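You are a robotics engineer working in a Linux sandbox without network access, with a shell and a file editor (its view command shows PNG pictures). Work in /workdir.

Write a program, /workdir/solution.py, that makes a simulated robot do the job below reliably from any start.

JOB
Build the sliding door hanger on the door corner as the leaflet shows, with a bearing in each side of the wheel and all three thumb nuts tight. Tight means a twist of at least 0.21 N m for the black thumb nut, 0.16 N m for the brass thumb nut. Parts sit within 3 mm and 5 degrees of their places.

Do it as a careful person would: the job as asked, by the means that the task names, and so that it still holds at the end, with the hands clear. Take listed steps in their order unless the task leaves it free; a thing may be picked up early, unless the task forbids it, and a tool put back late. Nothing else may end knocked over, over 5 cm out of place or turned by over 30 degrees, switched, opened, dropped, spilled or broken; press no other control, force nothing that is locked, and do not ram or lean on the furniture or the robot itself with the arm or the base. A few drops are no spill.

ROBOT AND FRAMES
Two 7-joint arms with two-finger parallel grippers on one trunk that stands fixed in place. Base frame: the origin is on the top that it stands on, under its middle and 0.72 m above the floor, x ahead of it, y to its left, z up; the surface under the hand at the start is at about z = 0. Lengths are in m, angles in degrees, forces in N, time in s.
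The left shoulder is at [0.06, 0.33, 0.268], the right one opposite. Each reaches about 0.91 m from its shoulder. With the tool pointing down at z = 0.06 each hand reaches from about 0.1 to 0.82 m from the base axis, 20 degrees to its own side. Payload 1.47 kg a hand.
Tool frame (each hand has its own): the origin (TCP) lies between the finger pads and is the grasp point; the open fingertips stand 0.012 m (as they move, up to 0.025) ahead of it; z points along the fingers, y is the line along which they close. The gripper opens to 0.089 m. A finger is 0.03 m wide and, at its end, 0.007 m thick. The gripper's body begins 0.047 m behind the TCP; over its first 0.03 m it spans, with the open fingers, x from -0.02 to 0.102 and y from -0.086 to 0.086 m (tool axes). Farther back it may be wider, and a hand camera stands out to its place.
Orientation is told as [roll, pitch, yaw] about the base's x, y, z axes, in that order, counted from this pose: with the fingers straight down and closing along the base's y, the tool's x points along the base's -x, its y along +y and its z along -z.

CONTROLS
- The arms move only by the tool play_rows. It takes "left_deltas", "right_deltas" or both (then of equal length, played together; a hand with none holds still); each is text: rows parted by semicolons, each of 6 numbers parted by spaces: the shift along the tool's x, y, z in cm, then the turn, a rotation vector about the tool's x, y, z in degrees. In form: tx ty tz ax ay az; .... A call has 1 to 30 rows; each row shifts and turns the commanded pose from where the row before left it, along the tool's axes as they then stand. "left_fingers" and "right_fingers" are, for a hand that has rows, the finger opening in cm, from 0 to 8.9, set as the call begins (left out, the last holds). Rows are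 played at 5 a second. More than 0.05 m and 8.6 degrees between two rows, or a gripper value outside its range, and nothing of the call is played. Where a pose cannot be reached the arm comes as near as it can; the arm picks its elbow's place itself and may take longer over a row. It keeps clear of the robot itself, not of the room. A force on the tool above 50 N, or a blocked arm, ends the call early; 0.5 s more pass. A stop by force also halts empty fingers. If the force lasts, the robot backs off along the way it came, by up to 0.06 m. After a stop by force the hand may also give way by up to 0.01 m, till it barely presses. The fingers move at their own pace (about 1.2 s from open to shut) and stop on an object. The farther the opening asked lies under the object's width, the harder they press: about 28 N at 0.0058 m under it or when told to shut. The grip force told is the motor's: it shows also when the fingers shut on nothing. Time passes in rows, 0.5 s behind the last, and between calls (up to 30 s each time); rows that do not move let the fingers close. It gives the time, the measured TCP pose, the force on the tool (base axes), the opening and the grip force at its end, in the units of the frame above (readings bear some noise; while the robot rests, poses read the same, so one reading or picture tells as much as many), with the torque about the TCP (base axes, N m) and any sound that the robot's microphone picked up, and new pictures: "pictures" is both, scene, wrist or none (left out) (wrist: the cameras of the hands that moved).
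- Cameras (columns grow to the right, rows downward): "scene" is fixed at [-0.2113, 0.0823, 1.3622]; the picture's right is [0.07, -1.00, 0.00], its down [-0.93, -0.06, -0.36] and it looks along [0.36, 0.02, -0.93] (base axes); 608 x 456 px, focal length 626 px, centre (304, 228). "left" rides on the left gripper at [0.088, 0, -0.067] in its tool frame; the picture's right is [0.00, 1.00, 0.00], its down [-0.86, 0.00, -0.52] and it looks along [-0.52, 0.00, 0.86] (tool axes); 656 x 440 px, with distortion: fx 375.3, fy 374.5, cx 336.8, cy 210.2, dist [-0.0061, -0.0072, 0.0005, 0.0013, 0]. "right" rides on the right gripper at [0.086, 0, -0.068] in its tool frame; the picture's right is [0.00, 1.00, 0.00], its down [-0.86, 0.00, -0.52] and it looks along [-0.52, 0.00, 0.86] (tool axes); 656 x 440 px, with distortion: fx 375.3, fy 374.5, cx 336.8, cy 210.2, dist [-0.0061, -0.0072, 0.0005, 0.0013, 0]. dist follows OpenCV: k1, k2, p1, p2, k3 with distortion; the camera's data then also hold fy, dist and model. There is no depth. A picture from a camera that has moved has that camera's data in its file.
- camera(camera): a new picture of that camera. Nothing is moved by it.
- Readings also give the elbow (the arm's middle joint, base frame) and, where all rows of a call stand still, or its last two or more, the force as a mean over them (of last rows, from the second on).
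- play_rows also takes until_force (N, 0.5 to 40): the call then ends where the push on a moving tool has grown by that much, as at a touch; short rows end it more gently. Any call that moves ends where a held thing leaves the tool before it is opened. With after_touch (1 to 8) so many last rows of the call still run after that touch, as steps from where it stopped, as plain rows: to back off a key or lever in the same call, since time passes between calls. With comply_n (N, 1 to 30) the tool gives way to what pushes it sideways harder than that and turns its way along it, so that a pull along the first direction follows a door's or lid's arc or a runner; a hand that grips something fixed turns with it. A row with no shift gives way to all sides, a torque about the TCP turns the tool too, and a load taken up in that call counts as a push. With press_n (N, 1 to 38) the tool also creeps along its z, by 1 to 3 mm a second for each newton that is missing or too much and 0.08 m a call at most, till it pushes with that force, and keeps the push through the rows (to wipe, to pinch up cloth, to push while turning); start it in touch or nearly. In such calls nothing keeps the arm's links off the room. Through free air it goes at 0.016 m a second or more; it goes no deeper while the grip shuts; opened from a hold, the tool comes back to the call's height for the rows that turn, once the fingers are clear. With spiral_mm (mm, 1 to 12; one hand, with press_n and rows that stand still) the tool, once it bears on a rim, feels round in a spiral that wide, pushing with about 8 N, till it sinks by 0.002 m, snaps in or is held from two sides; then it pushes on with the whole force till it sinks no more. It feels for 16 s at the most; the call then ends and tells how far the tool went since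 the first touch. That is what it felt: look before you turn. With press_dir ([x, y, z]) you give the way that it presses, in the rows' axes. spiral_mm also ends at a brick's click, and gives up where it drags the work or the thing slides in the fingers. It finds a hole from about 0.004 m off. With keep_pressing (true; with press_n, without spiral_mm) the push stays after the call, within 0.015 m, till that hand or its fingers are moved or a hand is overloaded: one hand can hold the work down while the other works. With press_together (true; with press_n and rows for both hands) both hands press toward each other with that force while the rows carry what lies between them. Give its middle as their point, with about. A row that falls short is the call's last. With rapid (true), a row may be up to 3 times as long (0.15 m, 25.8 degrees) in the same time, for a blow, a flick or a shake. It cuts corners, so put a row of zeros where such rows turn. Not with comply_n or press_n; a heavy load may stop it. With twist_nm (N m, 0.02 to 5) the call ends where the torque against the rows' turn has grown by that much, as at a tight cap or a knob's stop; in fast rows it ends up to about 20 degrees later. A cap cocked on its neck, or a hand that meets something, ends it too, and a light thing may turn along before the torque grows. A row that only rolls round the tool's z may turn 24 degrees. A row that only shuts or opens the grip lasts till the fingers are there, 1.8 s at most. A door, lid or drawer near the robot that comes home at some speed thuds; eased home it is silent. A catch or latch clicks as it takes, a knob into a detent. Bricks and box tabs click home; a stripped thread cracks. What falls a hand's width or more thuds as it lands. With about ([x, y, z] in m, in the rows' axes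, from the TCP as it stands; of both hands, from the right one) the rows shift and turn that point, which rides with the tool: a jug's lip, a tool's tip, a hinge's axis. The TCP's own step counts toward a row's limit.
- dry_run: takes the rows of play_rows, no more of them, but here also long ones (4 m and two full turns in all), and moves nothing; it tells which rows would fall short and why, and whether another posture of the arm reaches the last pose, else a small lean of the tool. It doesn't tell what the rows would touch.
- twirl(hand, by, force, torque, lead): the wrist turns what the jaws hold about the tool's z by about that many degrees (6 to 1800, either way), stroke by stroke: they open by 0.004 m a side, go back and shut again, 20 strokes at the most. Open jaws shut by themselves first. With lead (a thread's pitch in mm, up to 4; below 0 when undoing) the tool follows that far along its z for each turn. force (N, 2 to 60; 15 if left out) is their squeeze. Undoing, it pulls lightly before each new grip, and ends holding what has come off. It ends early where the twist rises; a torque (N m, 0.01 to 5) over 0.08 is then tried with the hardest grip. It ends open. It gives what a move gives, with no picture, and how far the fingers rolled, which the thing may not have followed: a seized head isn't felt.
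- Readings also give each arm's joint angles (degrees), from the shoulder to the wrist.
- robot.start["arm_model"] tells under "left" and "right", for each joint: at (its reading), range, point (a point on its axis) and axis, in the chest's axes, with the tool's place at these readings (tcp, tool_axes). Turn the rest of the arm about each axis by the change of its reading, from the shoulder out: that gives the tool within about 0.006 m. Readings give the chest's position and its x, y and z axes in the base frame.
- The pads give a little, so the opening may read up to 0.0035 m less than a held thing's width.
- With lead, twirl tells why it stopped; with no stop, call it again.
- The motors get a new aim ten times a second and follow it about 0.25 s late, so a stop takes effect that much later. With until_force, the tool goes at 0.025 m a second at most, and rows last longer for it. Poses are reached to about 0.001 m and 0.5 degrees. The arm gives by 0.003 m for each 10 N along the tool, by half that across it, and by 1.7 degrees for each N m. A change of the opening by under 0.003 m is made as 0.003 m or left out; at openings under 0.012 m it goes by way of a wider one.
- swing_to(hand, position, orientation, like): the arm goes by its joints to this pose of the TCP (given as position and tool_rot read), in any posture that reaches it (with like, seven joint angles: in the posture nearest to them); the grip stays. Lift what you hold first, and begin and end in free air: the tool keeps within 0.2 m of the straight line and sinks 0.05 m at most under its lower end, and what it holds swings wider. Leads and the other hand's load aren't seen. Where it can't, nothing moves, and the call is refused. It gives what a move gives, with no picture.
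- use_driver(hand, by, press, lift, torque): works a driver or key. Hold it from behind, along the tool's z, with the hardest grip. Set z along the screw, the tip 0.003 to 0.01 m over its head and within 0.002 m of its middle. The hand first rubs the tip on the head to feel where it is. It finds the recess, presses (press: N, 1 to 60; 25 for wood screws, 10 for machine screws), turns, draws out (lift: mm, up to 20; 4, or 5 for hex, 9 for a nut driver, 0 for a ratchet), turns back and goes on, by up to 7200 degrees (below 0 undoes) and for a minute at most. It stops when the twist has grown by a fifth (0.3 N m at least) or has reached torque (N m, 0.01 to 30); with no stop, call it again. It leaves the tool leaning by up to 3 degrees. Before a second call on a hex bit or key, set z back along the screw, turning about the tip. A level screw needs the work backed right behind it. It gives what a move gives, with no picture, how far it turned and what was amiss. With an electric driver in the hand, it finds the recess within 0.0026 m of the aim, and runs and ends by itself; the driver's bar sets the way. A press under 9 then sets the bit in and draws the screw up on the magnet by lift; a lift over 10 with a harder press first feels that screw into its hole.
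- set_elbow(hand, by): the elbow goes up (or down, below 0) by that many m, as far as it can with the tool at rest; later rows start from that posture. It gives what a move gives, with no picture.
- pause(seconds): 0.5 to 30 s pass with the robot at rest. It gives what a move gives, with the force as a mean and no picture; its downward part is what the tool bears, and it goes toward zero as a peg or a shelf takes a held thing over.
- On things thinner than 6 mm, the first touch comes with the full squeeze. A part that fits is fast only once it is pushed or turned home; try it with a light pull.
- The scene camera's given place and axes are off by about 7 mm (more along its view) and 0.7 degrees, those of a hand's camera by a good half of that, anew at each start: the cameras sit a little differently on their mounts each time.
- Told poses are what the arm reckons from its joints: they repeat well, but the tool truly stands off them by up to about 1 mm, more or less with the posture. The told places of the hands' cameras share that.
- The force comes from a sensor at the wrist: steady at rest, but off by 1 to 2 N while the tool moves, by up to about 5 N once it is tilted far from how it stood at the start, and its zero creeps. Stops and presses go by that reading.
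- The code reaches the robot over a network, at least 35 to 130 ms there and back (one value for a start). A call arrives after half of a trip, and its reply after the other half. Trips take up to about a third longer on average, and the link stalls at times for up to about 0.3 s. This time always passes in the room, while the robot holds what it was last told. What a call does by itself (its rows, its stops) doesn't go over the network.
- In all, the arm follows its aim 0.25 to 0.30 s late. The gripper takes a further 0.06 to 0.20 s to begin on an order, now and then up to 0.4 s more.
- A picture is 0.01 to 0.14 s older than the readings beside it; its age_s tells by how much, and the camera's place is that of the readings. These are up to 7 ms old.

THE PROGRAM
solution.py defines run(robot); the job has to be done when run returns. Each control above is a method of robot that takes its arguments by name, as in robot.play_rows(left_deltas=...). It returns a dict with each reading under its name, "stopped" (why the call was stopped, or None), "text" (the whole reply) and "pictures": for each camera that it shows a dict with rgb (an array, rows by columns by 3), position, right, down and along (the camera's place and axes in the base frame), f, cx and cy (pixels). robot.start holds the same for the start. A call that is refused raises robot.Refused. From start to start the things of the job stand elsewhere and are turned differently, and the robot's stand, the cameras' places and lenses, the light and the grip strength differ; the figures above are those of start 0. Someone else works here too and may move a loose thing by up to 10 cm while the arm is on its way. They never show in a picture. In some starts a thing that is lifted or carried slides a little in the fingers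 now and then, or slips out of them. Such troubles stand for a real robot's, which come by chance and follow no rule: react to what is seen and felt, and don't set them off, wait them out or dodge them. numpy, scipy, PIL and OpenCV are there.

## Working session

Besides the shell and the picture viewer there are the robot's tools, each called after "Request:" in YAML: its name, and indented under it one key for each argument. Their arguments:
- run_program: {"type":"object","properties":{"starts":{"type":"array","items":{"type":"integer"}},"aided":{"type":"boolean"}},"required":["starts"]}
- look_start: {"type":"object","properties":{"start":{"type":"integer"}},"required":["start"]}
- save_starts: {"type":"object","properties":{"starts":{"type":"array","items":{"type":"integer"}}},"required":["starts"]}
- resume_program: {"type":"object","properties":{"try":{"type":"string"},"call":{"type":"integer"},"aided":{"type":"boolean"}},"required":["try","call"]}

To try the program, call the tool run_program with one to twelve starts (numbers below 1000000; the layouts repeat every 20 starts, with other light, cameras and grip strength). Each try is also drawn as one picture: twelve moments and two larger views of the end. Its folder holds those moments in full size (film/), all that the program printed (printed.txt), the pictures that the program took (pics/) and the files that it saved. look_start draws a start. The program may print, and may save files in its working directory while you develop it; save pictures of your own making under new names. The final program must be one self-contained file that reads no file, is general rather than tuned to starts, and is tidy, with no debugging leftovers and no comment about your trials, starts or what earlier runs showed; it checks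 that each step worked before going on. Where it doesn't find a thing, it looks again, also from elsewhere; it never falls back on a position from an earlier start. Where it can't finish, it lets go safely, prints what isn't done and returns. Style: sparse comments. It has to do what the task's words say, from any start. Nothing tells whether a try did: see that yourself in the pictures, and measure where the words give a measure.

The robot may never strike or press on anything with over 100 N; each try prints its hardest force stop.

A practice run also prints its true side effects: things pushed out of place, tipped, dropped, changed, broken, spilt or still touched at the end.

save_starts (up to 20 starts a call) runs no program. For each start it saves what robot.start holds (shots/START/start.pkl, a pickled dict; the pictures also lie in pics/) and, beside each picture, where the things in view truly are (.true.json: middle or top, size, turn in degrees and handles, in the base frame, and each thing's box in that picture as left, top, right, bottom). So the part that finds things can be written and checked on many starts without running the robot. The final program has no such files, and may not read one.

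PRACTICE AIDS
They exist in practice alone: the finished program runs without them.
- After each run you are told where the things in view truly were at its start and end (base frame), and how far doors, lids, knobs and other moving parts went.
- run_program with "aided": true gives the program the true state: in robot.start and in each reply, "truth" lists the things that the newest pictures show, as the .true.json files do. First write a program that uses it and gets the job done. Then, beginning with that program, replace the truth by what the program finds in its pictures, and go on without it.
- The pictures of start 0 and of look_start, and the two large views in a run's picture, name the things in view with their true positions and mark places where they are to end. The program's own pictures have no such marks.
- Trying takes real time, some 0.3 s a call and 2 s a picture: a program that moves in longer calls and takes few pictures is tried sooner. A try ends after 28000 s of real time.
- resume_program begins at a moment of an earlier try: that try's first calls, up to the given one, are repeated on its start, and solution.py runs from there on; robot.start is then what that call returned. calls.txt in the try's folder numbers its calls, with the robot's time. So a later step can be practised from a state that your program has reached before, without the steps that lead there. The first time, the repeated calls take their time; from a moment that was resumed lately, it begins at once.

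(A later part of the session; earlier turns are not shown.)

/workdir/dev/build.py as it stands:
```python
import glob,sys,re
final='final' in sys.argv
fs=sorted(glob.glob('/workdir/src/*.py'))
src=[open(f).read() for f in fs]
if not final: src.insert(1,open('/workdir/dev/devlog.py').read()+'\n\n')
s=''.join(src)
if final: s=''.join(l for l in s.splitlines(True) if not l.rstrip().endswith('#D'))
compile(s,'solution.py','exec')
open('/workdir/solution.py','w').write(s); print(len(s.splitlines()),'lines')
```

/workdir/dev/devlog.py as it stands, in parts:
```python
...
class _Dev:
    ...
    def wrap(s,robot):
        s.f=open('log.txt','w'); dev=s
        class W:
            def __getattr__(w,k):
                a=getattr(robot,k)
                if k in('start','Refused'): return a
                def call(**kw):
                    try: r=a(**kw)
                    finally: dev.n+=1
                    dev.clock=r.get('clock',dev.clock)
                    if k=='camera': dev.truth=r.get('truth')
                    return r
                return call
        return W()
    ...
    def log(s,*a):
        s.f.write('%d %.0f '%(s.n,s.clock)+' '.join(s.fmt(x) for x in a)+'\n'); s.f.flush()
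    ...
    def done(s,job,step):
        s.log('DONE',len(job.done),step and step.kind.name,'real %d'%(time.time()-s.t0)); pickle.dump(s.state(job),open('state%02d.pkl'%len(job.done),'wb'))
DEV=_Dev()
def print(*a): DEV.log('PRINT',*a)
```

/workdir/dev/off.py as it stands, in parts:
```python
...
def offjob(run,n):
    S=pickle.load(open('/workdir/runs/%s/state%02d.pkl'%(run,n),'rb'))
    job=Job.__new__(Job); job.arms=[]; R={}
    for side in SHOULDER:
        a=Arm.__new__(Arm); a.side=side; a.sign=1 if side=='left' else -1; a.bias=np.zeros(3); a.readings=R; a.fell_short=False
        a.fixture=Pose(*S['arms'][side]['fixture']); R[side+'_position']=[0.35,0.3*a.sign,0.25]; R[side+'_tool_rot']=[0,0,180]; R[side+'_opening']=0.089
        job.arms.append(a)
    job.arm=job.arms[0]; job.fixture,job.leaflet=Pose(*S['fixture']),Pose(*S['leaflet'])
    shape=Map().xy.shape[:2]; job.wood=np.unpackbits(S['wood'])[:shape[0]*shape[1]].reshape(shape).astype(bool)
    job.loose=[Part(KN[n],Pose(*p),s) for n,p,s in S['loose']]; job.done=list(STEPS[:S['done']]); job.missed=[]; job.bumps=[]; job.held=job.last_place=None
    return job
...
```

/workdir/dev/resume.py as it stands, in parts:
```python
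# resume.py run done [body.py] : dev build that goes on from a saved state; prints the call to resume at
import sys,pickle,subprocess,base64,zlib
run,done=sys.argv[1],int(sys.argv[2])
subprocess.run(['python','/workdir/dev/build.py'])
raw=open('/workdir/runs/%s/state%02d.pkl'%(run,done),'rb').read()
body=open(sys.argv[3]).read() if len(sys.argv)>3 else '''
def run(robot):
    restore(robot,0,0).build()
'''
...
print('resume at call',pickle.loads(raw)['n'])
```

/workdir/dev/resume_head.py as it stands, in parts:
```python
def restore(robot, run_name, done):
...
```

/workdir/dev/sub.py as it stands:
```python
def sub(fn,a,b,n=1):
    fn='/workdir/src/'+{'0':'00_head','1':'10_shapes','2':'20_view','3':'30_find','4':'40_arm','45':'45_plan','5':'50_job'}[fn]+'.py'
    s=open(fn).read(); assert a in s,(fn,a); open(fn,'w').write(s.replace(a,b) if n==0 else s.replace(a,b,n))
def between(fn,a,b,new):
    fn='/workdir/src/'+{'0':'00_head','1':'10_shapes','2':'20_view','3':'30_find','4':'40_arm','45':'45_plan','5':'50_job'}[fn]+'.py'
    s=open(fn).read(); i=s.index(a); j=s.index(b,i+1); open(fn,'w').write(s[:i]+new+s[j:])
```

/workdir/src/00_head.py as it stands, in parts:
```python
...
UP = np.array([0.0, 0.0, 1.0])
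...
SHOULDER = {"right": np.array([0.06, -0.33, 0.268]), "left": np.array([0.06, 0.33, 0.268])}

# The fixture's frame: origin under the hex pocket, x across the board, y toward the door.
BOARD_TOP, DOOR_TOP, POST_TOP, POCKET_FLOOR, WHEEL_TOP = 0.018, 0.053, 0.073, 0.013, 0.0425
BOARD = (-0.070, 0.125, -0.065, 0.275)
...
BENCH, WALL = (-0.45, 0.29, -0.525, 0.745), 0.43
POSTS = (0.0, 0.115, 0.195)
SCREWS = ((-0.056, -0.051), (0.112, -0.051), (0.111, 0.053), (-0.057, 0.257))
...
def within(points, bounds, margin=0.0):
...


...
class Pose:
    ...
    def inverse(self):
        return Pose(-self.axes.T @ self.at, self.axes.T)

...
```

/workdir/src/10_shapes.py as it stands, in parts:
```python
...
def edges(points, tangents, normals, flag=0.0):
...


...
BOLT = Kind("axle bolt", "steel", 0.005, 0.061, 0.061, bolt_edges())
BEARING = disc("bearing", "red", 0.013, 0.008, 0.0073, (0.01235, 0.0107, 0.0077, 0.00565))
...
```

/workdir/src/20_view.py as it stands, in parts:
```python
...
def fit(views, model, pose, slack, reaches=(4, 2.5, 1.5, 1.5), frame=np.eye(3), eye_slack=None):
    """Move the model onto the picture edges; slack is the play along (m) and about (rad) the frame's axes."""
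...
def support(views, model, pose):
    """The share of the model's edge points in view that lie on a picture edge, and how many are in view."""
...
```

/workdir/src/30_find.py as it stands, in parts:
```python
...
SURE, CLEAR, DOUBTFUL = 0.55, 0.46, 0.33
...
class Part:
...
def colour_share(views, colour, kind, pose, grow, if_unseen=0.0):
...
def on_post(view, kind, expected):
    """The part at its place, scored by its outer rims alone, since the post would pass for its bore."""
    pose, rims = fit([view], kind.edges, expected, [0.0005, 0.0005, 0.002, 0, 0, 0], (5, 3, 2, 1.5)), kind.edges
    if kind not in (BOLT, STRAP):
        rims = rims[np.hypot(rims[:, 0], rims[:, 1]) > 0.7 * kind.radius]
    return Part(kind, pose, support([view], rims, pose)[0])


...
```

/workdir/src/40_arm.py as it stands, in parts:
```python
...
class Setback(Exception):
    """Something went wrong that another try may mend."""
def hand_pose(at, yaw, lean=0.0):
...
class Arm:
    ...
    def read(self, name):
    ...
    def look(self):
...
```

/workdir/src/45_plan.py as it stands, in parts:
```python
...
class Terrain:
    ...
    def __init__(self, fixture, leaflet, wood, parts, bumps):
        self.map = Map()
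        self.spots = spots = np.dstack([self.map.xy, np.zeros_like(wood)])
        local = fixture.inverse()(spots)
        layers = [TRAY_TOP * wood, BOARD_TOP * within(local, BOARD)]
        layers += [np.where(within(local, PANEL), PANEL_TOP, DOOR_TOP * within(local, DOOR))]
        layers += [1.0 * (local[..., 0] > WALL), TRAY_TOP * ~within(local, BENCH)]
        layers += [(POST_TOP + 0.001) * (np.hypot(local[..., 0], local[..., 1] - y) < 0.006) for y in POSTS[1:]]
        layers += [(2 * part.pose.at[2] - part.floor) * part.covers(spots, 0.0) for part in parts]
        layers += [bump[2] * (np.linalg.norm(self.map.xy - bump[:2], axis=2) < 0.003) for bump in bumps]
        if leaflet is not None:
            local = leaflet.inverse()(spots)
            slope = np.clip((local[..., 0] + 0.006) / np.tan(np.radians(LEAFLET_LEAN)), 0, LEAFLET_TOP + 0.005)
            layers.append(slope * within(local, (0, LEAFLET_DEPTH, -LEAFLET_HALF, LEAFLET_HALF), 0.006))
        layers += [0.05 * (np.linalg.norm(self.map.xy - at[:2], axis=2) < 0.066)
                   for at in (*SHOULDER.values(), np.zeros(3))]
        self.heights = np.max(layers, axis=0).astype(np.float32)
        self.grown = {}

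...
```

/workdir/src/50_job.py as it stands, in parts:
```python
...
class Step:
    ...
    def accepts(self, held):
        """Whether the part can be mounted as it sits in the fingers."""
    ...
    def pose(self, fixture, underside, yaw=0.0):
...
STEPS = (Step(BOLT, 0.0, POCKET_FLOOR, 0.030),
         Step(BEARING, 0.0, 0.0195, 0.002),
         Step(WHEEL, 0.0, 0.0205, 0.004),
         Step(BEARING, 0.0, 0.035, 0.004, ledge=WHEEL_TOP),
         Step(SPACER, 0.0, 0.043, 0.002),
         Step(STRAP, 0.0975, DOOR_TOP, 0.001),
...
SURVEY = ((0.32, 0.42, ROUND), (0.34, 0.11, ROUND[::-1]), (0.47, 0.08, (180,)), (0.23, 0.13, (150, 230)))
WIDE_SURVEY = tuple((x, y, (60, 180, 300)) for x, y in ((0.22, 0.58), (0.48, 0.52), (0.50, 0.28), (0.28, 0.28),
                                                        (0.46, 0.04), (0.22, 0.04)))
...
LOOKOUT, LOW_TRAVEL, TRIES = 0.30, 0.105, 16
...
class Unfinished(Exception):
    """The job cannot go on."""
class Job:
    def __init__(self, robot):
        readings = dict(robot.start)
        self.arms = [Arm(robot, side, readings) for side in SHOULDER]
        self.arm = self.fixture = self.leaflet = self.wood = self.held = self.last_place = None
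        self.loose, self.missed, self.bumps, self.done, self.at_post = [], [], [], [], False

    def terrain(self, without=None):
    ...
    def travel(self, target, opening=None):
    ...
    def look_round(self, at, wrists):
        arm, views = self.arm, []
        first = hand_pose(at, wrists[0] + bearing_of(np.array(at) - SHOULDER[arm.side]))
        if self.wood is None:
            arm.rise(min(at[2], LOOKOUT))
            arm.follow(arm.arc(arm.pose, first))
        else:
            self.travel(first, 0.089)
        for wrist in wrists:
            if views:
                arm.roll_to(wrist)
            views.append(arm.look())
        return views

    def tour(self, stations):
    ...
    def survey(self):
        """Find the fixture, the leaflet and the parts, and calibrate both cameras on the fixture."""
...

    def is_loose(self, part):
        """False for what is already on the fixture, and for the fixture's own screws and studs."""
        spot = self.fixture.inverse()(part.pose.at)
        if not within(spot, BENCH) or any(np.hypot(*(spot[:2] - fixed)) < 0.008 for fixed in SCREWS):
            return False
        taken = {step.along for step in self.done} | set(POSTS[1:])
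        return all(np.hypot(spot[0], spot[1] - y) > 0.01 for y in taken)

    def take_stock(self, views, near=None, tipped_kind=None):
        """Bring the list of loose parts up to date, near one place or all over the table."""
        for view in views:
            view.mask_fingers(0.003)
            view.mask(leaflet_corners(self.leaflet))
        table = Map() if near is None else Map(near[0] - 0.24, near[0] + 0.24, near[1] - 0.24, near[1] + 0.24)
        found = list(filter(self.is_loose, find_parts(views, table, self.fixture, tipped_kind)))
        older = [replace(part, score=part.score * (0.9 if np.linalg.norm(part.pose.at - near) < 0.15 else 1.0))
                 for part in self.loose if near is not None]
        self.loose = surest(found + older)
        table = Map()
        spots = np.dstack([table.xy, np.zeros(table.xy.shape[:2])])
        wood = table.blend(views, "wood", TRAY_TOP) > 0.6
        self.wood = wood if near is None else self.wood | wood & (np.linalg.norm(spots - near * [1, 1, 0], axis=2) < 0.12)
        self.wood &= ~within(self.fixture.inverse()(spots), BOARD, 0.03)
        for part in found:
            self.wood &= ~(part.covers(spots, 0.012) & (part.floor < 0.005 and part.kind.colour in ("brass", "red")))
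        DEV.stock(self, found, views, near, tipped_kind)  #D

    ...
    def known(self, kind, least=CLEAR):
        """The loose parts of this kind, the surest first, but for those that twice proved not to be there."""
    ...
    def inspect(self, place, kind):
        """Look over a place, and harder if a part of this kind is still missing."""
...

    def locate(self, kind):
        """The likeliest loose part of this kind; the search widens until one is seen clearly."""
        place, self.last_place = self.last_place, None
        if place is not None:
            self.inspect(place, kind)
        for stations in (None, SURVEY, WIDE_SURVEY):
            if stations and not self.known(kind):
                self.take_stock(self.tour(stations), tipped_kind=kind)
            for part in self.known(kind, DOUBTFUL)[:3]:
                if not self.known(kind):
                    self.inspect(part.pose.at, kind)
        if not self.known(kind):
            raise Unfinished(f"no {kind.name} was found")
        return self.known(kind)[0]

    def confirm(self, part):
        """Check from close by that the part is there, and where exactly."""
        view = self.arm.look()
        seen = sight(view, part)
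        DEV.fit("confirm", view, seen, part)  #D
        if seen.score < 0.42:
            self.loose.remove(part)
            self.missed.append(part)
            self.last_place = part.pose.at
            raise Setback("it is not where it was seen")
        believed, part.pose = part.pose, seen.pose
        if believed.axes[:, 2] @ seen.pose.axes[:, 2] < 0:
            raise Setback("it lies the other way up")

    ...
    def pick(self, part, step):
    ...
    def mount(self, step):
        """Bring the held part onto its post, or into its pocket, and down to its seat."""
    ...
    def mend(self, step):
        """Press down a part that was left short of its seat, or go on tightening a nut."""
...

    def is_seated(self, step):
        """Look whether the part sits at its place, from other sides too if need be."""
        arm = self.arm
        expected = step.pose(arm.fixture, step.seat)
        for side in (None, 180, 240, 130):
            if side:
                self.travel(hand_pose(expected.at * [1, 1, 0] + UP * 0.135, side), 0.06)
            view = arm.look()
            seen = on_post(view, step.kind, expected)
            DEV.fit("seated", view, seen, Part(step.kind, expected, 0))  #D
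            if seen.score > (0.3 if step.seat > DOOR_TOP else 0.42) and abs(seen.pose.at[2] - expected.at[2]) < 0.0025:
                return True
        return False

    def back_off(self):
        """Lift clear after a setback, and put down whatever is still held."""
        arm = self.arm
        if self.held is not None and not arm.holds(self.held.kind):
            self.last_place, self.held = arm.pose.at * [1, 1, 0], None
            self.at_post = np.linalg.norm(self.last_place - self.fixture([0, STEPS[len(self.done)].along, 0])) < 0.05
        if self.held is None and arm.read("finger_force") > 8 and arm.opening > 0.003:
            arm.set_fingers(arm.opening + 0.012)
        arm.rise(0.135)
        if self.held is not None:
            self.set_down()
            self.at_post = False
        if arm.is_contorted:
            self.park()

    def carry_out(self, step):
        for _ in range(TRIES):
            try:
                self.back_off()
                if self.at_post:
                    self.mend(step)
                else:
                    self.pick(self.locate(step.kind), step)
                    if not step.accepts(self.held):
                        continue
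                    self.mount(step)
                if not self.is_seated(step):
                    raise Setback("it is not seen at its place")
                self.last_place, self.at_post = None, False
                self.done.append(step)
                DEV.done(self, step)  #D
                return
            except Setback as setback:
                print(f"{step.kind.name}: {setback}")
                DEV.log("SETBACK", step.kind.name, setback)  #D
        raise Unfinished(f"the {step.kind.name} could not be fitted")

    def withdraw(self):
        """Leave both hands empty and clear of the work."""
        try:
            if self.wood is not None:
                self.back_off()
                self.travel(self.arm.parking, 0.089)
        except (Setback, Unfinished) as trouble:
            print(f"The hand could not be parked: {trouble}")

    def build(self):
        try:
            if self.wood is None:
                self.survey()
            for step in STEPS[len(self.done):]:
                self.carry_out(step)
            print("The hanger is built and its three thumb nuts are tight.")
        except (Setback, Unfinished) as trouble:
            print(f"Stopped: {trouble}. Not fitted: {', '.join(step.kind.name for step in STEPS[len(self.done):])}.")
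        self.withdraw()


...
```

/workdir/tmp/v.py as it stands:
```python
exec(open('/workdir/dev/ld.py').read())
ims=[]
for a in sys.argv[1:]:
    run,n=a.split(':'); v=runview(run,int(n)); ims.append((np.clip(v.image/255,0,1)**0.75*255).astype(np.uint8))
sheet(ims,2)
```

```bash
cd /workdir; cp -r src src_bak_030; cat > tmp/e.py <<'E'
exec(open('/workdir/dev/sub.py').read())
sub('3','''    return Part(kind, pose, support([view], rims, pose)[0])
''','''    coloured = kind is not BEARING or colour_share([view], kind.colour, kind, pose, -0.002) > 0.3
    return Part(kind, pose, coloured * support([view], rims, pose)[0])


def stands_upright(view, bolt):
    """Whether the upper end of the axle bolt shows where it belongs."""
    shank = BOLT.edges[BOLT.edges[:, 2] > 0.012]
    return support([view], shank, fit([view], shank, bolt, [0.0005] * 3 + [0] * 3, (3, 2, 1.5)))[0] > 0.36
''')
sub('5','''        self.loose, self.missed, self.bumps, self.done, self.at_post = [], [], [], [], False
''','''        self.loose, self.missed, self.bumps, self.done, self.undone = [], [], [], [], []
        self.at_post = False
''')
between('5','    def locate(self, kind):','    def confirm(','''    def strays(self):
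        """Parts yet to be fitted that have fallen onto the fixture."""
        parts = [part for step in STEPS[len(self.done):] for part in self.known(step.kind, SURE)]
        return [part for part in parts if within(self.fixture.inverse()(part.pose.at), BOARD)]

    def locate(self, kind):
        """The part to take next: a stray, or else the likeliest of this kind, for which the search widens."""
        place, self.last_place = self.last_place, None
        if place is not None:
            self.inspect(place, kind)
        for stations in (None, SURVEY, WIDE_SURVEY):
            if stations and not self.known(kind):
                self.take_stock(self.tour(stations), tipped_kind=kind)
            for part in self.known(kind, DOUBTFUL)[:3]:
                if not self.known(kind):
                    self.inspect(part.pose.at, kind)
        if not self.known(kind, DOUBTFUL):
            raise Unfinished(f"no {kind.name} was found")
        return (self.strays() + self.known(kind, DOUBTFUL))[0]

''')
between('5','    def is_seated(self, step):','    def back_off(','''    def is_seated(self, step):
        """Look whether the part sits at its place, from other sides too if need be, and whether the axle stands."""
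        arm, axle_stands = self.arm, step not in STEPS[1:5]
        expected = step.pose(arm.fixture, step.seat)
        for side in (None, 180, 240, 130):
            if side:
                self.travel(hand_pose(expected.at * [1, 1, 0] + UP * 0.135, side), 0.06)
            view = arm.look()
            seen = on_post(view, step.kind, expected)
            DEV.fit("seated", view, seen, Part(step.kind, expected, 0))  #D
            axle_stands = axle_stands or stands_upright(view, STEPS[0].pose(arm.fixture, POCKET_FLOOR))
            at_seat = abs(seen.pose.at[2] - expected.at[2]) < 0.0025
            if axle_stands and at_seat and seen.score > (0.3 if step.seat > DOOR_TOP else 0.42):
                return True
        if not axle_stands:
            self.done, self.undone, self.last_place = [], self.done, self.fixture.at
            raise Setback("the axle bolt has been knocked over")
        return False

''')
between('5','    def carry_out(self, step):','    def withdraw(','''    def attempt(self, step):
        """One try at a step; a part that cannot go on as it is held is set down by the next try."""
        self.back_off()
        if self.at_post:
            self.mend(step)
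        else:
            part = self.locate(step.kind)
            self.pick(part, next(later for later in STEPS[len(self.done):] if later.kind is part.kind))
            if part.kind is not step.kind or not step.accepts(self.held):
                return
            self.mount(step)
        self.at_post = False
        if not self.is_seated(step):
            raise Setback("it is not seen at its place")
        self.done.append(step)
        self.last_place, self.at_post = None, len(self.done) < len(self.undone)
        DEV.done(self, step)  #D

    def assemble(self):
        tries = dict.fromkeys(STEPS, 0)
        while len(self.done) < len(STEPS):
            step = STEPS[len(self.done)]
            tries[step] += 1
            if tries[step] > TRIES:
                raise Unfinished(f"the {step.kind.name} could not be fitted")
            try:
                self.attempt(step)
            except Setback as setback:
                print(f"{step.kind.name}: {setback}")
                DEV.log("SETBACK", step.kind.name, setback)  #D

''')
sub('5','''            if self.wood is None:
                self.survey()
            for step in STEPS[len(self.done):]:
                self.carry_out(step)
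''','''            self.survey()
            self.assemble()
''')
E
python tmp/e.py; cat dev/resume_head.py; grep -n "at_post" src/50_job.py
```

```text
def restore(robot, run_name, done):
    import pickle
    S = STATE
    robot = DEV.wrap(robot)
    job = Job(robot)
    for a in job.arms:
        A = S['arms'][a.side]
        a.eye.mount, a.eye.error, a.eye.zoom, a.eye.cast, a.bias, a.fixture = Pose(*A['mount']), Pose(*A['error']), A['zoom'], A['cast'], A['bias'], Pose(*A['fixture'])
        if a.side == S['arm']: job.arm = a
    job.fixture, job.leaflet = Pose(*S['fixture']), Pose(*S['leaflet'])
    shape = Map().xy.shape[:2]
    job.wood = np.unpackbits(S['wood'])[:shape[0] * shape[1]].reshape(shape).astype(bool)
    job.loose = [Part({k.name: k for k in KINDS}[n], Pose(*p), s) for n, p, s in S['loose']]
    job.done = list(STEPS[:S['done']])
    DEV.done(job, None)
    import shutil; shutil.copy('state%02d.pkl' % len(job.done), 'state00.pkl') if job.done else None
    return job
66:        self.at_post = False
439:        free_force, self.at_post = arm.read("force"), True
532:        arm, kind, self.at_post = self.arm, step.kind, False
569:            self.at_post = np.linalg.norm(self.last_place - self.fixture([0, STEPS[len(self.done)].along, 0])) < 0.05
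575:            self.at_post = False
582:        if self.at_post:
590:        self.at_post = False
594:        self.last_place, self.at_post = None, len(self.done) < len(self.undone)
```

```bash
cd /workdir; cat > tmp/e.py <<'E'
exec(open('/workdir/dev/sub.py').read())
sub('5','''        self.at_post = False
        if not self.is_seated(step):''','''        if not self.is_seated(step):''')
E
python tmp/e.py
cat >> dev/resume_head.py <<'E'


def finish(job, steps=12):
    global STEPS
    STEPS = STEPS[:len(job.done) + steps]
    job.survey = lambda: None
    job.build()
E
sed -i 's/restore(robot,0,0).build()/finish(restore(robot,0,0))/' dev/resume.py
cat > tmp/b3.py <<'E'
def run(robot):
    job=restore(robot,0,0)
    kind=STEPS[len(job.done)].kind
    job.loose=[p for p in job.loose if p.kind is not kind]
    job.last_place=job.arm.pose.at*[1,1,0]
    finish(job,1)
E
sed -i 's/job.missed=\[\];/job.missed=[]; job.undone=[];/' dev/off.py
grep -n "INJECT" runs/030_start169/log.txt runs/030_start170/log.txt runs/030_start166/log.txt runs/030_start167/log.txt| cut -c1-200; awk '$1>=260 && $1<=266' runs/030_start170/log.txt | cut -c1-160
```

```text
runs/030_start169/log.txt:74:98 177 INJECT axle bolt [0.3881 -0.2676 0.1455] [0.0374 -0.1431] -2 3
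runs/030_start169/log.txt:120:137 246 INJECT bearing [0.3685 -0.2441 0.1071] [0.0179 -0.1196] -12 4
runs/030_start169/log.txt:168:179 323 INJECT wheel [0.3674 -0.2359 0.1116] [0.0168 -0.1114] 23 12
runs/030_start169/log.txt:216:221 402 INJECT bearing [0.4775 -0.1100 0.1073] [0.1270 0.0144] -7 -11
runs/030_start169/log.txt:263:262 475 INJECT spacer [0.4041 -0.1629 0.1132] [0.0536 -0.0384] -3 0
runs/030_start169/log.txt:310:303 545 INJECT strap [0.2788 -0.0382 0.1086] [-0.0716 0.0865] 14 10
runs/030_start170/log.txt:59:84 151 INJECT axle bolt [0.3848 -0.1946 0.1456] [0.0341 0.0304] -3 3
runs/030_start170/log.txt:166:184 376 INJECT bearing [0.4060 -0.3069 0.1073] [0.0552 -0.0820] -10 33
runs/030_start170/log.txt:249:259 506 INJECT wheel [0.3515 -0.2254 0.1164] [0.0008 -0.0004] -7 38
runs/030_start170/log.txt:342:341 669 INJECT bearing [0.3509 -0.2254 0.1171] [0.0002 -0.0004] 19 -4
runs/030_start170/log.txt:370:364 709 INJECT spacer [0.3632 -0.2542 0.1136] [0.0124 -0.0292] 16 18
runs/030_start170/log.txt:434:419 808 INJECT strap [0.2893 -0.1458 0.1136] [-0.0613 0.0793] 11 13
runs/030_start170/log.txt:480:459 876 INJECT brass washer [0.3660 0.0064 0.1257] [0.0156 0.2314] 3 4
runs/030_start166/log.txt:57:82 146 INJECT axle bolt [0.3687 -0.1898 0.1445] [0.0187 -0.0649] -3 0
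runs/030_start166/log.txt:200:228 482 INJECT bearing [0.3503 -0.1239 0.1139] [0.0004 0.0010] -3 -4
runs/030_start167/log.txt:75:99 172 INJECT axle bolt [0.4005 0.0252 0.1075] [0.0002 -0.0003] 5 1
260 507  cmd r play_rows {'right_deltas': 2} [0.3527 -0.2261 0.1349] [0.2, 0.1, -174.8] F [-0.6, 0.5, -0.2] o 0.0751 0.0000 j [67, -34, -48, 155, -31, 54, 39]  
261 510  cmd r play_rows {'right_deltas': 4, 'right_fingers': 1.4000000000000001} [0.3505 -0.2249 0.1390] [0.3, 0.0, 179.8] F [-0.6, 0.4, -0.3] o 0.0139 0.0000 
262 516  cmd r play_rows {'right_deltas': 30, 'until_force': 6} [0.3510 -0.2249 0.0788] [-0.1, -0.2, 179.8] F [-0.7, 0.3, -0.1] o 0.0139 0.1000 j [70, -23, -54,
263 519  cmd r play_rows {'right_deltas': 9, 'until_force': 6} [0.3512 -0.2252 0.0633] [-0.2, -0.1, -179.7] F [0.8, 0.1, 1.8] o 0.0139 0.0000 j [71, -19, -57, 1
264 520  cmd r play_rows {'right_deltas': 2, 'right_fingers': 2.3899999999999997} [0.3514 -0.2252 0.0634] [-0.2, -0.1, -179.7] F [-0.1, 0.2, 1.1] o 0.0240 0.000
265 522  cmd r play_rows {'right_deltas': 7} [0.3506 -0.2253 0.1378] [-0.2, -0.1, -179.7] F [-0.5, 0.4, -0.2] o 0.0240 0.0000 j [66, -34, -46, 155, -30, 54, 43]
266 522 seated wheel v266 score 0.01 moved [0.0, -0.1, -0.6] tilt 0.0 err [ 38.4 142.5  19.9] tilt 180
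```

```bash
cd /workdir; cat > tmp/b4.py <<'E'
def run(robot):
    job=restore(robot,0,0)
    kind=STEPS[len(job.done)].kind
    job.loose=[p for p in job.loose if p.kind is not kind]
    job.last_place=job.arm.pose.at*[1,1,0]
    job.at_post=True
    finish(job,1)
E
python dev/resume.py 030_start170 2 tmp/b4.py
```

```text
1742 lines
resume at call 228
```

Request:
resume_program:
  try: "030_start170"
  call: 260
  aided: true

```text
start 170: the program ran to its end; ended at 3945 s after 1505 calls; force stops 0; side effects: none; picture: runs/031_start170/film.png
truly, at the start (base frame, m): axle bolt middle [0.491, -0.027, 0.03], turned 66.0 degrees; ball bearing middle [0.418, -0.338, 0.004], turned -121.0 degrees; ball bearing middle [0.13, -0.406, 0.004], turned 33.0 degrees; grooved wheel middle [0.302, -0.383, 0.011], turned -90.0 degrees; steel spacer middle [0.327, -0.55, 0.005], turned -32.0 degrees; hanger strap middle [0.203, -0.192, 0.021], turned -86.0 degrees; black washer middle [0.307, 0.255, 0.024], turned -89.0 degrees; black washer middle [0.308, 0.195, 0.024], turned -89.0 degrees; brass washer middle [0.309, 0.135, 0.024], turned -89.0 degrees; black thumb nut middle [0.553, 0.193, 0.006], turned 50.0 degrees; black thumb nut middle [0.189, 0.069, 0.006], turned -123.0 degrees; brass thumb nut middle [0.367, 0.206, 0.018], turned -125.0 degrees; washer board middle [0.348, 0.196, 0.014], turned -89.0 degrees; strap rest middle [0.203, -0.192, 0.009], turned -86.0 degrees; leaflet middle [0.64, -0.067, 0.133], turned -96.0 degrees
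truly, at the end (base frame, m): axle bolt middle [0.325, -0.204, 0.029], turned -82.0 degrees; ball bearing middle [0.331, -0.209, 0.031], turned -118.0 degrees; ball bearing middle [0.13, -0.406, 0.004], turned 33.0 degrees; grooved wheel middle [0.313, -0.368, 0.011], turned -38.0 degrees; steel spacer middle [0.327, -0.55, 0.005], turned -32.0 degrees; hanger strap middle [0.203, -0.192, 0.021], turned -86.0 degrees; black washer middle [0.307, 0.255, 0.024], turned -89.0 degrees; black washer middle [0.308, 0.195, 0.024], turned -89.0 degrees; brass washer middle [0.309, 0.135, 0.024], turned -89.0 degrees; black thumb nut middle [0.553, 0.193, 0.006], turned 50.0 degrees; black thumb nut middle [0.189, 0.069, 0.006], turned -123.0 degrees; brass thumb nut middle [0.367, 0.206, 0.018], turned -125.0 degrees; spring clamp middle [0.702, -0.588, 0.012], turned -83.0 degrees; washer board middle [0.348, 0.196, 0.014], turned -89.0 degrees
```

```bash
cd /workdir; grep -E "SETBACK|PRINT Stop|DONE|grasp|confirm" runs/031_start170/log.txt | cut -c1-170 | head -40; grep " stock" runs/031_start170/log.txt | head -6 | cut -c1-500
```

```text
2 0 DONE 2 None real 442
14 533 SETBACK wheel the axle bolt has been knocked over
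68 621 SETBACK axle bolt no hand could grip it where it lay
124 771 grasp axle bolt [0.3209 -0.2073 0.0270] right 331.3 -30 0.0000 0.0240 cost 140.0 [0, 0]
126 799 confirm axle bolt v126 score 0.56 moved [2.7, -1.9, -0.0] tilt 83.9 err [ 5.6 -3.2 -1. ] tilt 102 dyaw 14.8
128 800 confirm axle bolt v128 score 0.57 moved [1.9, -1.1, 0.1] tilt 82.9 err [ 7.6 -4.3 -0.9] tilt 102 dyaw 13.7
130 806 SETBACK axle bolt the fingers met something on their way down
392 1420 grasp axle bolt [0.3195 -0.2070 0.0282] right 329.5 -30 0.0000 0.0140 cost 179.5 [0, 0]
394 1446 confirm axle bolt v394 score 0.58 moved [1.4, -0.7, -0.1] tilt 81.4 err [ 2.9 -1.7  0.2] tilt 101 dyaw 12.3
396 1447 confirm axle bolt v396 score 0.55 moved [-4.2, 2.5, -0.1] tilt 81.9 err [-1.3  0.8  0.1] tilt 101 dyaw 11.7
398 1454 SETBACK axle bolt the fingers met something on their way down
690 2061 grasp axle bolt [0.1380 -0.3789 0.0201] right 135.2 -34 0.0000 0.0240 cost 144.1 [0, 0]
692 2092 confirm axle bolt v692 score 0.11 moved [4.8, 2.1, 0.0] tilt 86.4 err [-175.2 -170.8   -7.9] tilt 102 dyaw 3.4
692 2092 SETBACK axle bolt it is not where it was seen
1005 2836 SETBACK axle bolt no hand could grip it where it lay
1256 3370 grasp axle bolt [-0.0987 -0.3379 0.0426] right 0 -20 0.0000 0.0240 cost 107.5 [0, 0]
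1259 3399 confirm axle bolt v1259 score 0.06 moved [-1.2, 4.8, -0.0] tilt 0.0 err [-424.9 -129.    13.5] tilt 103 dyaw -3.7
1259 3399 SETBACK axle bolt it is not where it was seen
1504 3918 PRINT Stopped: no axle bolt was found. Not fitted: axle bolt, bearing, wheel.
20 540 stock [('strap', [0.205, -0.192, 0.021], 1, 0.81), ('bearing', [0.13, -0.407, 0.004], 0, 0.76), ('wheel', [0.314, -0.369, 0.01], 0, 0.7)]
41 566 stock [('strap', [0.204, -0.192, 0.021], 1, 0.79), ('wheel', [0.314, -0.369, 0.011], 0, 0.72), ('bearing', [0.131, -0.407, 0.004], 0, 0.72), ('axle bolt', [0.111, -0.29, 0.006], 84, 0.37), ('axle bolt', [0.13, -0.386, 0.008], 76, 0.36), ('axle bolt', [0.221, -0.09, 0.016], 87, 0.35)]
47 594 stock [('strap', [0.204, -0.192, 0.02], 1, 0.7), ('black thumb nut', [0.19, 0.069, 0.006], 0, 0.65), ('brass washer', [0.31, 0.135, 0.024], 0, 0.64)]
68 621 stock [('black thumb nut', [0.19, 0.069, 0.006], 0, 0.8), ('strap', [0.204, -0.192, 0.021], 1, 0.77), ('brass washer', [0.31, 0.135, 0.024], 0, 0.67), ('axle bolt', [-0.034, 0.016, 0.021], 87, 0.48), ('axle bolt', [-0.015, -0.032, 0.012], 86, 0.39), ('axle bolt', [0.321, -0.205, 0.024], 84, 0.37), ('axle bolt', [0.065, -0.267, 0.017], 85, 0.33), ('spacer', [0.309, -0.327, 0.017], 0, 0.33)]
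74 648 stock [('strap', [0.204, -0.192, 0.021], 0, 0.8), ('black thumb nut', [0.19, 0.069, 0.006], 0, 0.76)]
87 667 stock [('strap', [0.204, -0.192, 0.021], 0, 0.8), ('black thumb nut', [0.19, 0.069, 0.006], 0, 0.76)]
```

```bash
cd /workdir; cat > tmp/e.py <<'E'
exec(open('/workdir/dev/sub.py').read())
sub('0','''
# The fixture's frame''','''PLINTHS, PLINTH_RADIUS = (SHOULDER["right"][:2], SHOULDER["left"][:2], (0.0, 0.0)), 0.066

# The fixture's frame''')
sub('45','''        layers += [0.05 * (np.linalg.norm(self.map.xy - at[:2], axis=2) < 0.066)
                   for at in (*SHOULDER.values(), np.zeros(3))]
''','''        layers += [0.05 * (np.linalg.norm(self.map.xy - at, axis=2) < PLINTH_RADIUS) for at in PLINTHS]
''')
between('5','    def is_loose(self, part):','    def take_stock(','''    def is_loose(self, part):
        """False for what is already on the fixture, for its own screws and studs, and for the robot's plinths."""
        spot = self.fixture.inverse()(part.pose.at)
        taken = {step.along for step in self.done} | set(POSTS[1:])
        return (within(spot, BENCH) and all(np.hypot(*(spot[:2] - screw)) > 0.008 for screw in SCREWS)
                and all(np.hypot(spot[0], spot[1] - y) > 0.01 for y in taken)
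                and all(np.hypot(*(part.pose.at[:2] - at)) > PLINTH_RADIUS + 0.003 for at in PLINTHS))

''')
sub('5','''            if stations and not self.known(kind):
                self.take_stock(''','''            if stations and self.searches_left and not self.known(kind):
                self.searches_left -= 1
                self.take_stock(''')
sub('5','''        self.at_post = False

    def terrain''','''        self.at_post, self.searches_left = False, 6

    def terrain''')
E
python tmp/e.py
python - <<'E'
s=open('/workdir/dev/devlog.py').read()
s=s.replace("        s.f=open('log.txt','w'); dev=s\n","        s.f=open('log.txt','w'); dev=s; s.t1=None\n")
s=s.replace("                    dev.clock=r.get('clock',dev.clock)\n","                    dev.clock=r.get('clock',dev.clock); dev.t1=dev.t1 or time.time()\n                    if time.time()-dev.t1>WALL_LIMIT: dev.log('PRINT Stopped: wall limit'); raise KeyError('wall limit')\n")
s=s.replace("DEV=_Dev()","WALL_LIMIT=1500\nDEV=_Dev()")
open('/workdir/dev/devlog.py','w').write(s)
E
echo "WALL_LIMIT=480" >> dev/resume_head.py
python dev/resume.py 030_start169 5 tmp/b3.py
```

```text
1745 lines
resume at call 289
```

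Request:
resume_program:
  try: "030_start169"
  call: 303
  aided: true

```text
start 169: the program crashed; ended at 974 s after 190 calls; force stops 0; side effects: none; picture: runs/032_start169/film.png
truly, at the start (base frame, m): axle bolt middle [0.099, -0.22, 0.03], turned -177.0 degrees; ball bearing middle [0.508, -0.11, 0.004], turned 70.0 degrees; ball bearing middle [0.366, -0.274, 0.004], turned -5.0 degrees; grooved wheel middle [0.316, -0.393, 0.011], turned -106.0 degrees; steel spacer middle [0.49, -0.277, 0.005], turned -30.0 degrees; hanger strap middle [0.213, -0.064, 0.021], turned -83.0 degrees; black washer middle [0.298, 0.331, 0.024], turned -88.0 degrees; black washer middle [0.3, 0.271, 0.024], turned -88.0 degrees; brass washer middle [0.302, 0.211, 0.024], turned -88.0 degrees; black thumb nut middle [0.166, 0.143, 0.006], turned -172.0 degrees; black thumb nut middle [0.154, 0.349, 0.006], turned -23.0 degrees; brass thumb nut middle [0.486, 0.307, 0.006], turned 75.0 degrees; washer board middle [0.34, 0.272, 0.014], turned -88.0 degrees; leaflet middle [0.651, 0.002, 0.133], turned -91.0 degrees; strap rest middle [0.213, -0.064, 0.009], turned -83.0 degrees
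truly, at the end (base frame, m): axle bolt middle [0.35, -0.125, 0.044], turned 150.0 degrees; ball bearing middle [0.35, -0.125, 0.038], turned -125.0 degrees; grooved wheel middle [0.351, -0.125, 0.031], turned 146.0 degrees; steel spacer middle [0.351, -0.125, 0.047], turned -43.0 degrees; hanger strap middle [0.249, -0.084, 0.003], turned -91.0 degrees; black washer middle [0.3, 0.271, 0.024], turned -88.0 degrees; brass washer middle [0.302, 0.211, 0.024], turned -88.0 degrees; black thumb nut middle [0.166, 0.143, 0.006], turned -172.0 degrees; black thumb nut middle [0.154, 0.349, 0.006], turned -23.0 degrees; brass thumb nut middle [0.486, 0.307, 0.006], turned 75.0 degrees; strap rest middle [0.191, -0.065, 0.009], turned -91.0 degrees; spring clamp middle [0.702, -0.488, 0.012], turned -83.0 degrees; leaflet middle [0.651, 0.002, 0.133], turned -91.0 degrees; washer board middle [0.34, 0.272, 0.014], turned -88.0 degrees
Traceback (most recent call last):
  File "solution.py", line 1782, in run
    finish(job,1)
    ~~~~~~^^^^^^^
  File "solution.py", line 1774, in finish
    job.build()
    ~~~~~~~~~^^
  File "solution.py", line 1736, in build
    self.assemble()
    ~~~~~~~~~~~~~^^
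  File "solution.py", line 1719, in assemble
    self.attempt(step)
    ~~~~~~~~~~~~^^^^^^
  File "solution.py", line 1700, in attempt
    part = self.locate(step.kind)
  File "solution.py", line 1345, in locate
    self.inspect(place, kind)
    ~~~~~~~~~~~~^^^^^^^^^^^^^
  File "solution.py", line 1331, in inspect
    views = self.look_near(place)
  File "solution.py", line 1309, in look_near
    return self.look_round(station.at, (80, 180, 280))
           ~~~~~~~~~~~~~~~^^^^^^^^^^^^^^^^^^^^^^^^^^^^
  File "solution.py", line 1230, in look_round
    arm.roll_to(wrist)
    ~~~~~~~~~~~^^^^^^^
  File "solution.py", line 967, in roll_to
    self.follow([self.from_polar(*here[:5], turned) for turned in turns])
    ~~~~~~~~~~~^^^^^^^^^^^^^^^^^^^^^^^^^^^^^^^^^^^^^^^^^^^^^^^^^^^^^^^^^^
  File "solution.py", line 920, in follow
    stopped = self.play(poses + poses[-1:], opening)
  File "solution.py", line 861, in play
    stopped = self.command("play_rows", **self.rows(poses[first:first + 30]), **options)
  File "solution.py", line 845, in command
    reply = getattr(self.robot, control)(**arguments)
  File "solution.py", line 95, in call
    if time.time()-dev.t1>WALL_LIMIT: dev.log('PRINT Stopped: wall limit'); raise KeyError('wall limit')
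                                                                            ^^^^^^^^^^^^^^^^^^^^^^^^^^^^
KeyError: 'wall limit'
```

```bash
cd /workdir; grep -E "SETBACK|PRINT Stop|DONE|grasp|confirm| met" runs/032_start169/log.txt | cut -c1-170 | head -40
```

```text
2 0 DONE 5 None real 500
13 575 SETBACK strap no hand could grip it where it lay
22 590 grasp strap [0.2474 -0.0778 0.0018] right -90.7 0 0.0000 0.0440 cost 35.7 [0, 0]
24 599 confirm strap v24 score 0.63 moved [-0.2, 0.6, 0.3] tilt 1.4 err [ 0.2  1.8 -0.9] tilt 0 dyaw -179.7
26 601 confirm strap v26 score 0.66 moved [0.1, -3.2, 0.2] tilt 1.5 err [ 0.3 -1.4 -0.7] tilt 0 dyaw -179.7
28 604 met [0.0300 0.0096 0.0302] -1.0
28 604 PRINT strap: the fingers met something on their way down
28 604 SETBACK strap the fingers met something on their way down
39 630 SETBACK strap no hand could grip it where it lay
48 646 grasp strap [0.2502 -0.0688 0.0022] right 269.5 8 0.0000 0.0470 cost 78.6 [0, 0]
50 655 confirm strap v50 score 0.85 moved [-0.0, -0.4, 0.2] tilt 1.0 err [ 1.2  0.8 -0.6] tilt 0 dyaw 0.4
52 656 confirm strap v52 score 0.84 moved [0.1, -0.1, 0.1] tilt 0.9 err [ 1.3  0.7 -0.5] tilt 0 dyaw 0.4
54 660 met [-0.0436 0.0202 0.0243] 1.0
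54 660 PRINT strap: the fingers met something on their way down
54 660 SETBACK strap the fingers met something on their way down
64 685 grasp strap [0.2503 -0.0689 0.0025] left 89.5 13 0.0000 0.0440 cost 97.4 [0, 0]
66 692 confirm strap v66 score 0.85 moved [-0.8, -0.9, -0.1] tilt 0.3 err [ 0.5  0.2 -0.6] tilt 0 dyaw 0.5
68 693 confirm strap v68 score 0.84 moved [-0.1, -0.2, 0.1] tilt 0.3 err [ 0.4  0.  -0.5] tilt 0 dyaw 0.5
70 697 met [0.0216 -0.0102 -0.0053] -1.0
70 697 PRINT strap: the fingers met something on their way down
70 697 SETBACK strap the fingers met something on their way down
82 730 SETBACK strap no hand could grip it where it lay
90 739 grasp strap [0.2500 -0.1026 0.0022] left 89.4 0 0.0000 0.0470 cost 70.3 [0, 0]
92 749 confirm strap v92 score 0.88 moved [-0.1, 0.3, -0.0] tilt 0.8 err [-0.1 -0.3 -0.8] tilt 0 dyaw 0.4
94 750 confirm strap v94 score 0.86 moved [-0.1, 0.0, 0.2] tilt 0.6 err [-0.2 -0.3 -0.6] tilt 0 dyaw 0.4
96 754 met [-0.0599 0.0104 0.0099] 1.0
96 754 PRINT strap: the fingers met something on their way down
96 754 SETBACK strap the fingers met something on their way down
104 764 grasp strap [0.2501 -0.1025 0.0021] left 89.4 13 0.0000 0.0440 cost 93.3 [0, 0]
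106 776 confirm strap v106 score 0.86 moved [0.0, 0.3, 0.3] tilt 0.8 err [ 0.1 -0.2 -0.6] tilt 0 dyaw 0.4
108 777 confirm strap v108 score 0.85 moved [-0.1, -0.2, 0.1] tilt 0.8 err [ 0.  -0.4 -0.5] tilt 0 dyaw 0.4
110 781 met [0.0217 -0.0002 -0.0053] -1.0
110 781 PRINT strap: the fingers met something on their way down
110 781 SETBACK strap the fingers met something on their way down
122 814 SETBACK strap no hand could grip it where it lay
134 842 SETBACK strap no hand could grip it where it lay
146 874 SETBACK strap no hand could grip it where it lay
154 884 grasp strap [0.2502 -0.1037 0.0017] left 89.2 -23 0.0000 0.0440 cost 103.3 [0, 0]
156 894 confirm strap v156 score 0.86 moved [0.1, 0.5, 0.4] tilt 1.0 err [ 0.3 -0.2 -0.9] tilt 0 dyaw 0.2
158 896 confirm strap v158 score 0.91 moved [0.2, 0.0, 0.4] tilt 0.6 err [ 0.4 -0.2 -0.5] tilt 0 dyaw 0.2
```

```bash
cd /workdir; ls runs/032_start169/v00[0-9]* | head -20 | tr '\n' ' '; python tmp/v.py 032_start169:4 032_start169:6 032_start169:50 032_start169:94; awk '$1>=8 && $1<=14 || $1>=112 && $1<=150' runs/032_start169/log.txt | grep -v stock | cut -c1-200 | head -40
```

```text
runs/032_start169/v0005.pkl runs/032_start169/v0007.pkl runs/032_start169/v0009.pkl runs/032_start169/v0017.pkl runs/032_start169/v0019.pkl runs/032_start169/v0021.pkl runs/032_start169/v0024.pkl runs/032_start169/v0026.pkl runs/032_start169/v0031.pkl runs/032_start169/v0033.pkl runs/032_start169/v0035.pkl runs/032_start169/v0043.pkl runs/032_start169/v0045.pkl runs/032_start169/v0047.pkl runs/032_start169/v0050.pkl runs/032_start169/v0052.pkl runs/032_start169/v0057.pkl runs/032_start169/v0059.pkl runs/032_start169/v0061.pkl runs/032_start169/v0066.pkl 8 557  cmd r play_rows {'right_deltas': 6} [0.2787 -0.0380 0.2487] [-0.1, -0.3, -26.7] F [-0.1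, 0.4, -0.6] o 0.0888 0.0000 j [72, -22, -16, 134, -7, 67, -94]  
10 557 dry right [0.2450 -0.0827 0.0285] [0.0000 0.0000 291.8] every row is in reach
11 566  cmd r play_rows {'right_deltas': 10, 'right_fingers': 0.0} [0.2580 -0.0351 0.0369] [0.1, 0.1, -15.1] F [0.5, 0.6, -1.0] o 0.0000 22.8 j [77, 2, -20, 153, 2, 26, -110]  
12 569  cmd r play_rows {'right_deltas': 13, 'until_force': 3} [0.2575 -0.0340 0.0295] [0.1, 0.1, -15.1] F [0.4, 0.7, -0.6] o 0.0000 22.2 j [76, 3, -20, 153, 3, 24, -111] STOP stopped in row 10 (right
13 575  cmd r play_rows {'right_deltas': 26, 'press_n': 7} [0.2466 -0.0781 0.0295] [0.4, -0.1, -15.0] F [0.5, 4.0, 8.6] o 0.0000 22.0 j [74, -4, -21, 161, -3, 22, -109]  
13 575 PRINT strap: no hand could grip it where it lay
13 575 SETBACK strap no hand could grip it where it lay
14 576  cmd r play_rows {'right_deltas': 5} [0.2457 -0.0817 0.1302] [0.1, 0.2, -15.0] F [0.3, 0.7, -0.8] o 0.0000 22.9 j [70, -24, -17, 157, -9, 47, -104]  
112 788  cmd l play_rows {'left_deltas': 15, 'left_fingers': 8.9} [0.2502 -0.1024 0.2498] [0.3, 0.1, 13.8] F [0.0, 0.0, -0.6] o 0.0888 0.0000 j [10, 0, 56, 113, 0, 67, -100]  
114 790  cmd l play_rows {'left_deltas': 6} [0.2503 -0.1025 0.2499] [0.3, 0.0, 113.5] F [0.1, 0.1, -0.7] o 0.0888 0.1000 j [12, 0, 54, 114, 1, 67, -1]  
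116 792  cmd l play_rows {'left_deltas': 6} [0.2503 -0.1023 0.2498] [0.4, 0.1, -146.0] F [0.0, 0.0, -0.8] o 0.0888 0.1000 j [12, -1, 54, 114, 1, 66, 100]  
118 792 dry left [0.2500 -0.0676 0.0292] [0.0000 0.0000 64.5] every row is in reach
119 806  cmd l play_rows {'left_deltas': 30, 'left_fingers': 0.0} [0.2496 -0.1033 0.1049] [-0.2, 0.1, 0.0] F [-0.1, 0.1, -1.0] o 0.0000 21.8 j [0, 28, 70, 124, -35, 51, -89]  
120 807  cmd l play_rows {'left_deltas': 5, 'left_fingers': 0.0} [0.2503 -0.1021 0.0368] [0.2, -0.3, -0.4] F [-0.1, 0.0, -0.5] o 0.0000 21.2 j [9, 35, 58, 125, -45, 44, -83]  
121 810  cmd l play_rows {'left_deltas': 13, 'until_force': 3} [0.2502 -0.1021 0.0294] [-0.1, 0.1, 0.1] F [-0.2, 0.2, -0.3] o 0.0000 22.2 j [10, 36, 57, 125, -46, 43, -82] STOP stopped in row 10 (left
122 814  cmd l play_rows {'left_deltas': 18, 'press_n': 7} [0.2508 -0.0721 0.0292] [-0.6, -0.1, 0.0] F [0.1, -3.0, 5.8] o 0.0000 21.8 j [4, 32, 59, 132, -45, 39, -84]  
122 814 PRINT strap: no hand could grip it where it lay
122 814 SETBACK strap no hand could grip it where it lay
123 816  cmd l play_rows {'left_deltas': 5} [0.2503 -0.0680 0.1305] [-0.1, 0.1, 0.1] F [0.0, 0.1, -1.0] o 0.0000 22.1 j [-18, 21, 85, 130, -28, 51, -95]  
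124 819  cmd l play_rows {'left_deltas': 6, 'left_fingers': 8.9} [0.2500 -0.0677 0.2501] [0.0, -0.3, 15.4] F [-0.4, 0.2, -0.9] o 0.0884 0.1000 j [-38, 21, 111, 120, -22, 70, -83]  
126 821  cmd l play_rows {'left_deltas': 6} [0.2500 -0.0678 0.2504] [0.2, -0.1, 116.0] F [0.0, 0.4, -0.8] o 0.0884 0.1000 j [-56, 12, 124, 120, -10, 67, 9]  
128 824  cmd l play_rows {'left_deltas': 6} [0.2503 -0.0677 0.2501] [0.0, 0.0, -144.7] F [0.2, 0.2, -0.8] o 0.0884 0.1000 j [-67, 9, 134, 120, -7, 66, 105]  
130 824 dry left [0.2481 -0.0633 0.0279] [0.0000 0.0000 79.4] every row is in reach
131 837  cmd l play_rows {'left_deltas': 30, 'left_fingers': 0.0} [0.2501 -0.0731 0.0699] [-0.1, 0.2, 14.8] F [0.0, 0.1, -0.7] o 0.0000 21.6 j [-68, -15, 133, 133, 18, 38, -114]  
132 838  cmd l play_rows {'left_deltas': 3, 'left_fingers': 0.0} [0.2505 -0.0729 0.0360] [-0.1, -0.2, 14.9] F [0.1, -0.1, -1.1] o 0.0000 21.5 j [-71, -21, 137, 133, 25, 34, -119]  
133 840  cmd l play_rows {'left_deltas': 12, 'until_force': 3} [0.2501 -0.0729 0.0294] [0.2, -0.1, 14.9] F [-0.1, -0.1, -0.6] o 0.0000 21.9 j [-72, -22, 138, 133, 27, 33, -120] STOP stopped in row 8 (
134 842  cmd l play_rows {'left_deltas': 6, 'press_n': 7} [0.2492 -0.0681 0.0292] [-0.5, -0.1, 15.0] F [0.8, -3.8, 6.4] o 0.0000 22.8 j [-72, -21, 138, 134, 27, 32, -120]  
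134 842 PRINT strap: no hand could grip it where it lay
134 842 SETBACK strap no hand could grip it where it lay
135 844  cmd l play_rows {'left_deltas': 5} [0.2484 -0.0632 0.1297] [-0.1, 0.1, 14.9] F [0.1, 0.1, -1.2] o 0.0000 22.1 j [-59, -3, 123, 133, 3, 46, -103]  
136 848  cmd l play_rows {'left_deltas': 7, 'left_fingers': 8.9} [0.2479 -0.0641 0.2501] [0.2, 0.1, 15.8] F [-0.3, -0.2, -0.8] o 0.0888 0.0000 j [-61, 12, 128, 121, -10, 67, -92]  
138 850  cmd l play_rows {'left_deltas': 6} [0.2480 -0.0639 0.2503] [0.2, 0.1, 115.7] F [0.1, 0.2, -0.9] o 0.0888 0.0000 j [-69, 10, 136, 121, -7, 66, 6]  
140 852  cmd l play_rows {'left_deltas': 6} [0.2480 -0.0640 0.2505] [0.2, 0.1, -144.7] F [0.0, 0.0, -1.0] o 0.0888 0.1000 j [-80, 9, 146, 121, -6, 66, 104]  
142 852 dry left [0.2496 -0.1040 0.0290] [0.0000 0.0000 66.4] every row is in reach
143 866  cmd l play_rows {'left_deltas': 30, 'left_fingers': 0.0} [0.2500 -0.0689 0.1052] [0.3, -0.2, 0.1] F [0.0, 0.0, -0.8] o 0.0000 22.4 j [-75, -7, 139, 132, 6, 42, -120]  
144 868  cmd l play_rows {'left_deltas': 5, 'left_fingers': 0.0} [0.2491 -0.0693 0.0371] [0.0, 0.2, 0.1] F [-0.4, 0.1, -0.9] o 0.0000 22.2 j [-80, -18, 146, 134, 19, 32, -129]  
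145 870  cmd l play_rows {'left_deltas': 13, 'until_force': 3} [0.2497 -0.0700 0.0292] [-0.3, -0.1, 0.1] F [-0.1, 0.5, -0.2] o 0.0000 21.4 j [-81, -19, 147, 134, 20, 31, -130] STOP stopped in row 10 (
146 874  cmd l play_rows {'left_deltas': 18, 'press_n': 7} [0.2501 -0.1057 0.0293] [-0.5, -0.1, 0.1] F [-0.3, 0.6, 6.7] o 0.0000 22.1 j [-81, -24, 148, 127, 23, 34, -130]  
146 874 PRINT strap: no hand could grip it where it lay
146 874 SETBACK strap no hand could grip it where it layTraceback (most recent call last):
  File "/workdir/tmp/v.py", line 4, in <module>
    run,n=a.split(':'); v=runview(run,int(n)); ims.append((np.clip(v.image/255,0,1)**0.75*255).astype(np.uint8))
                          ~~~~~~~^^^^^^^^^^^^
  File "<string>", line 52, in runview
FileNotFoundError: [Errno 2] No such file or directory: '/workdir/runs/032_start169/v0004.pkl'
```

```bash
cd /workdir; python tmp/v.py 032_start169:7 032_start169:45 && echo ok
```

```text
ok
```

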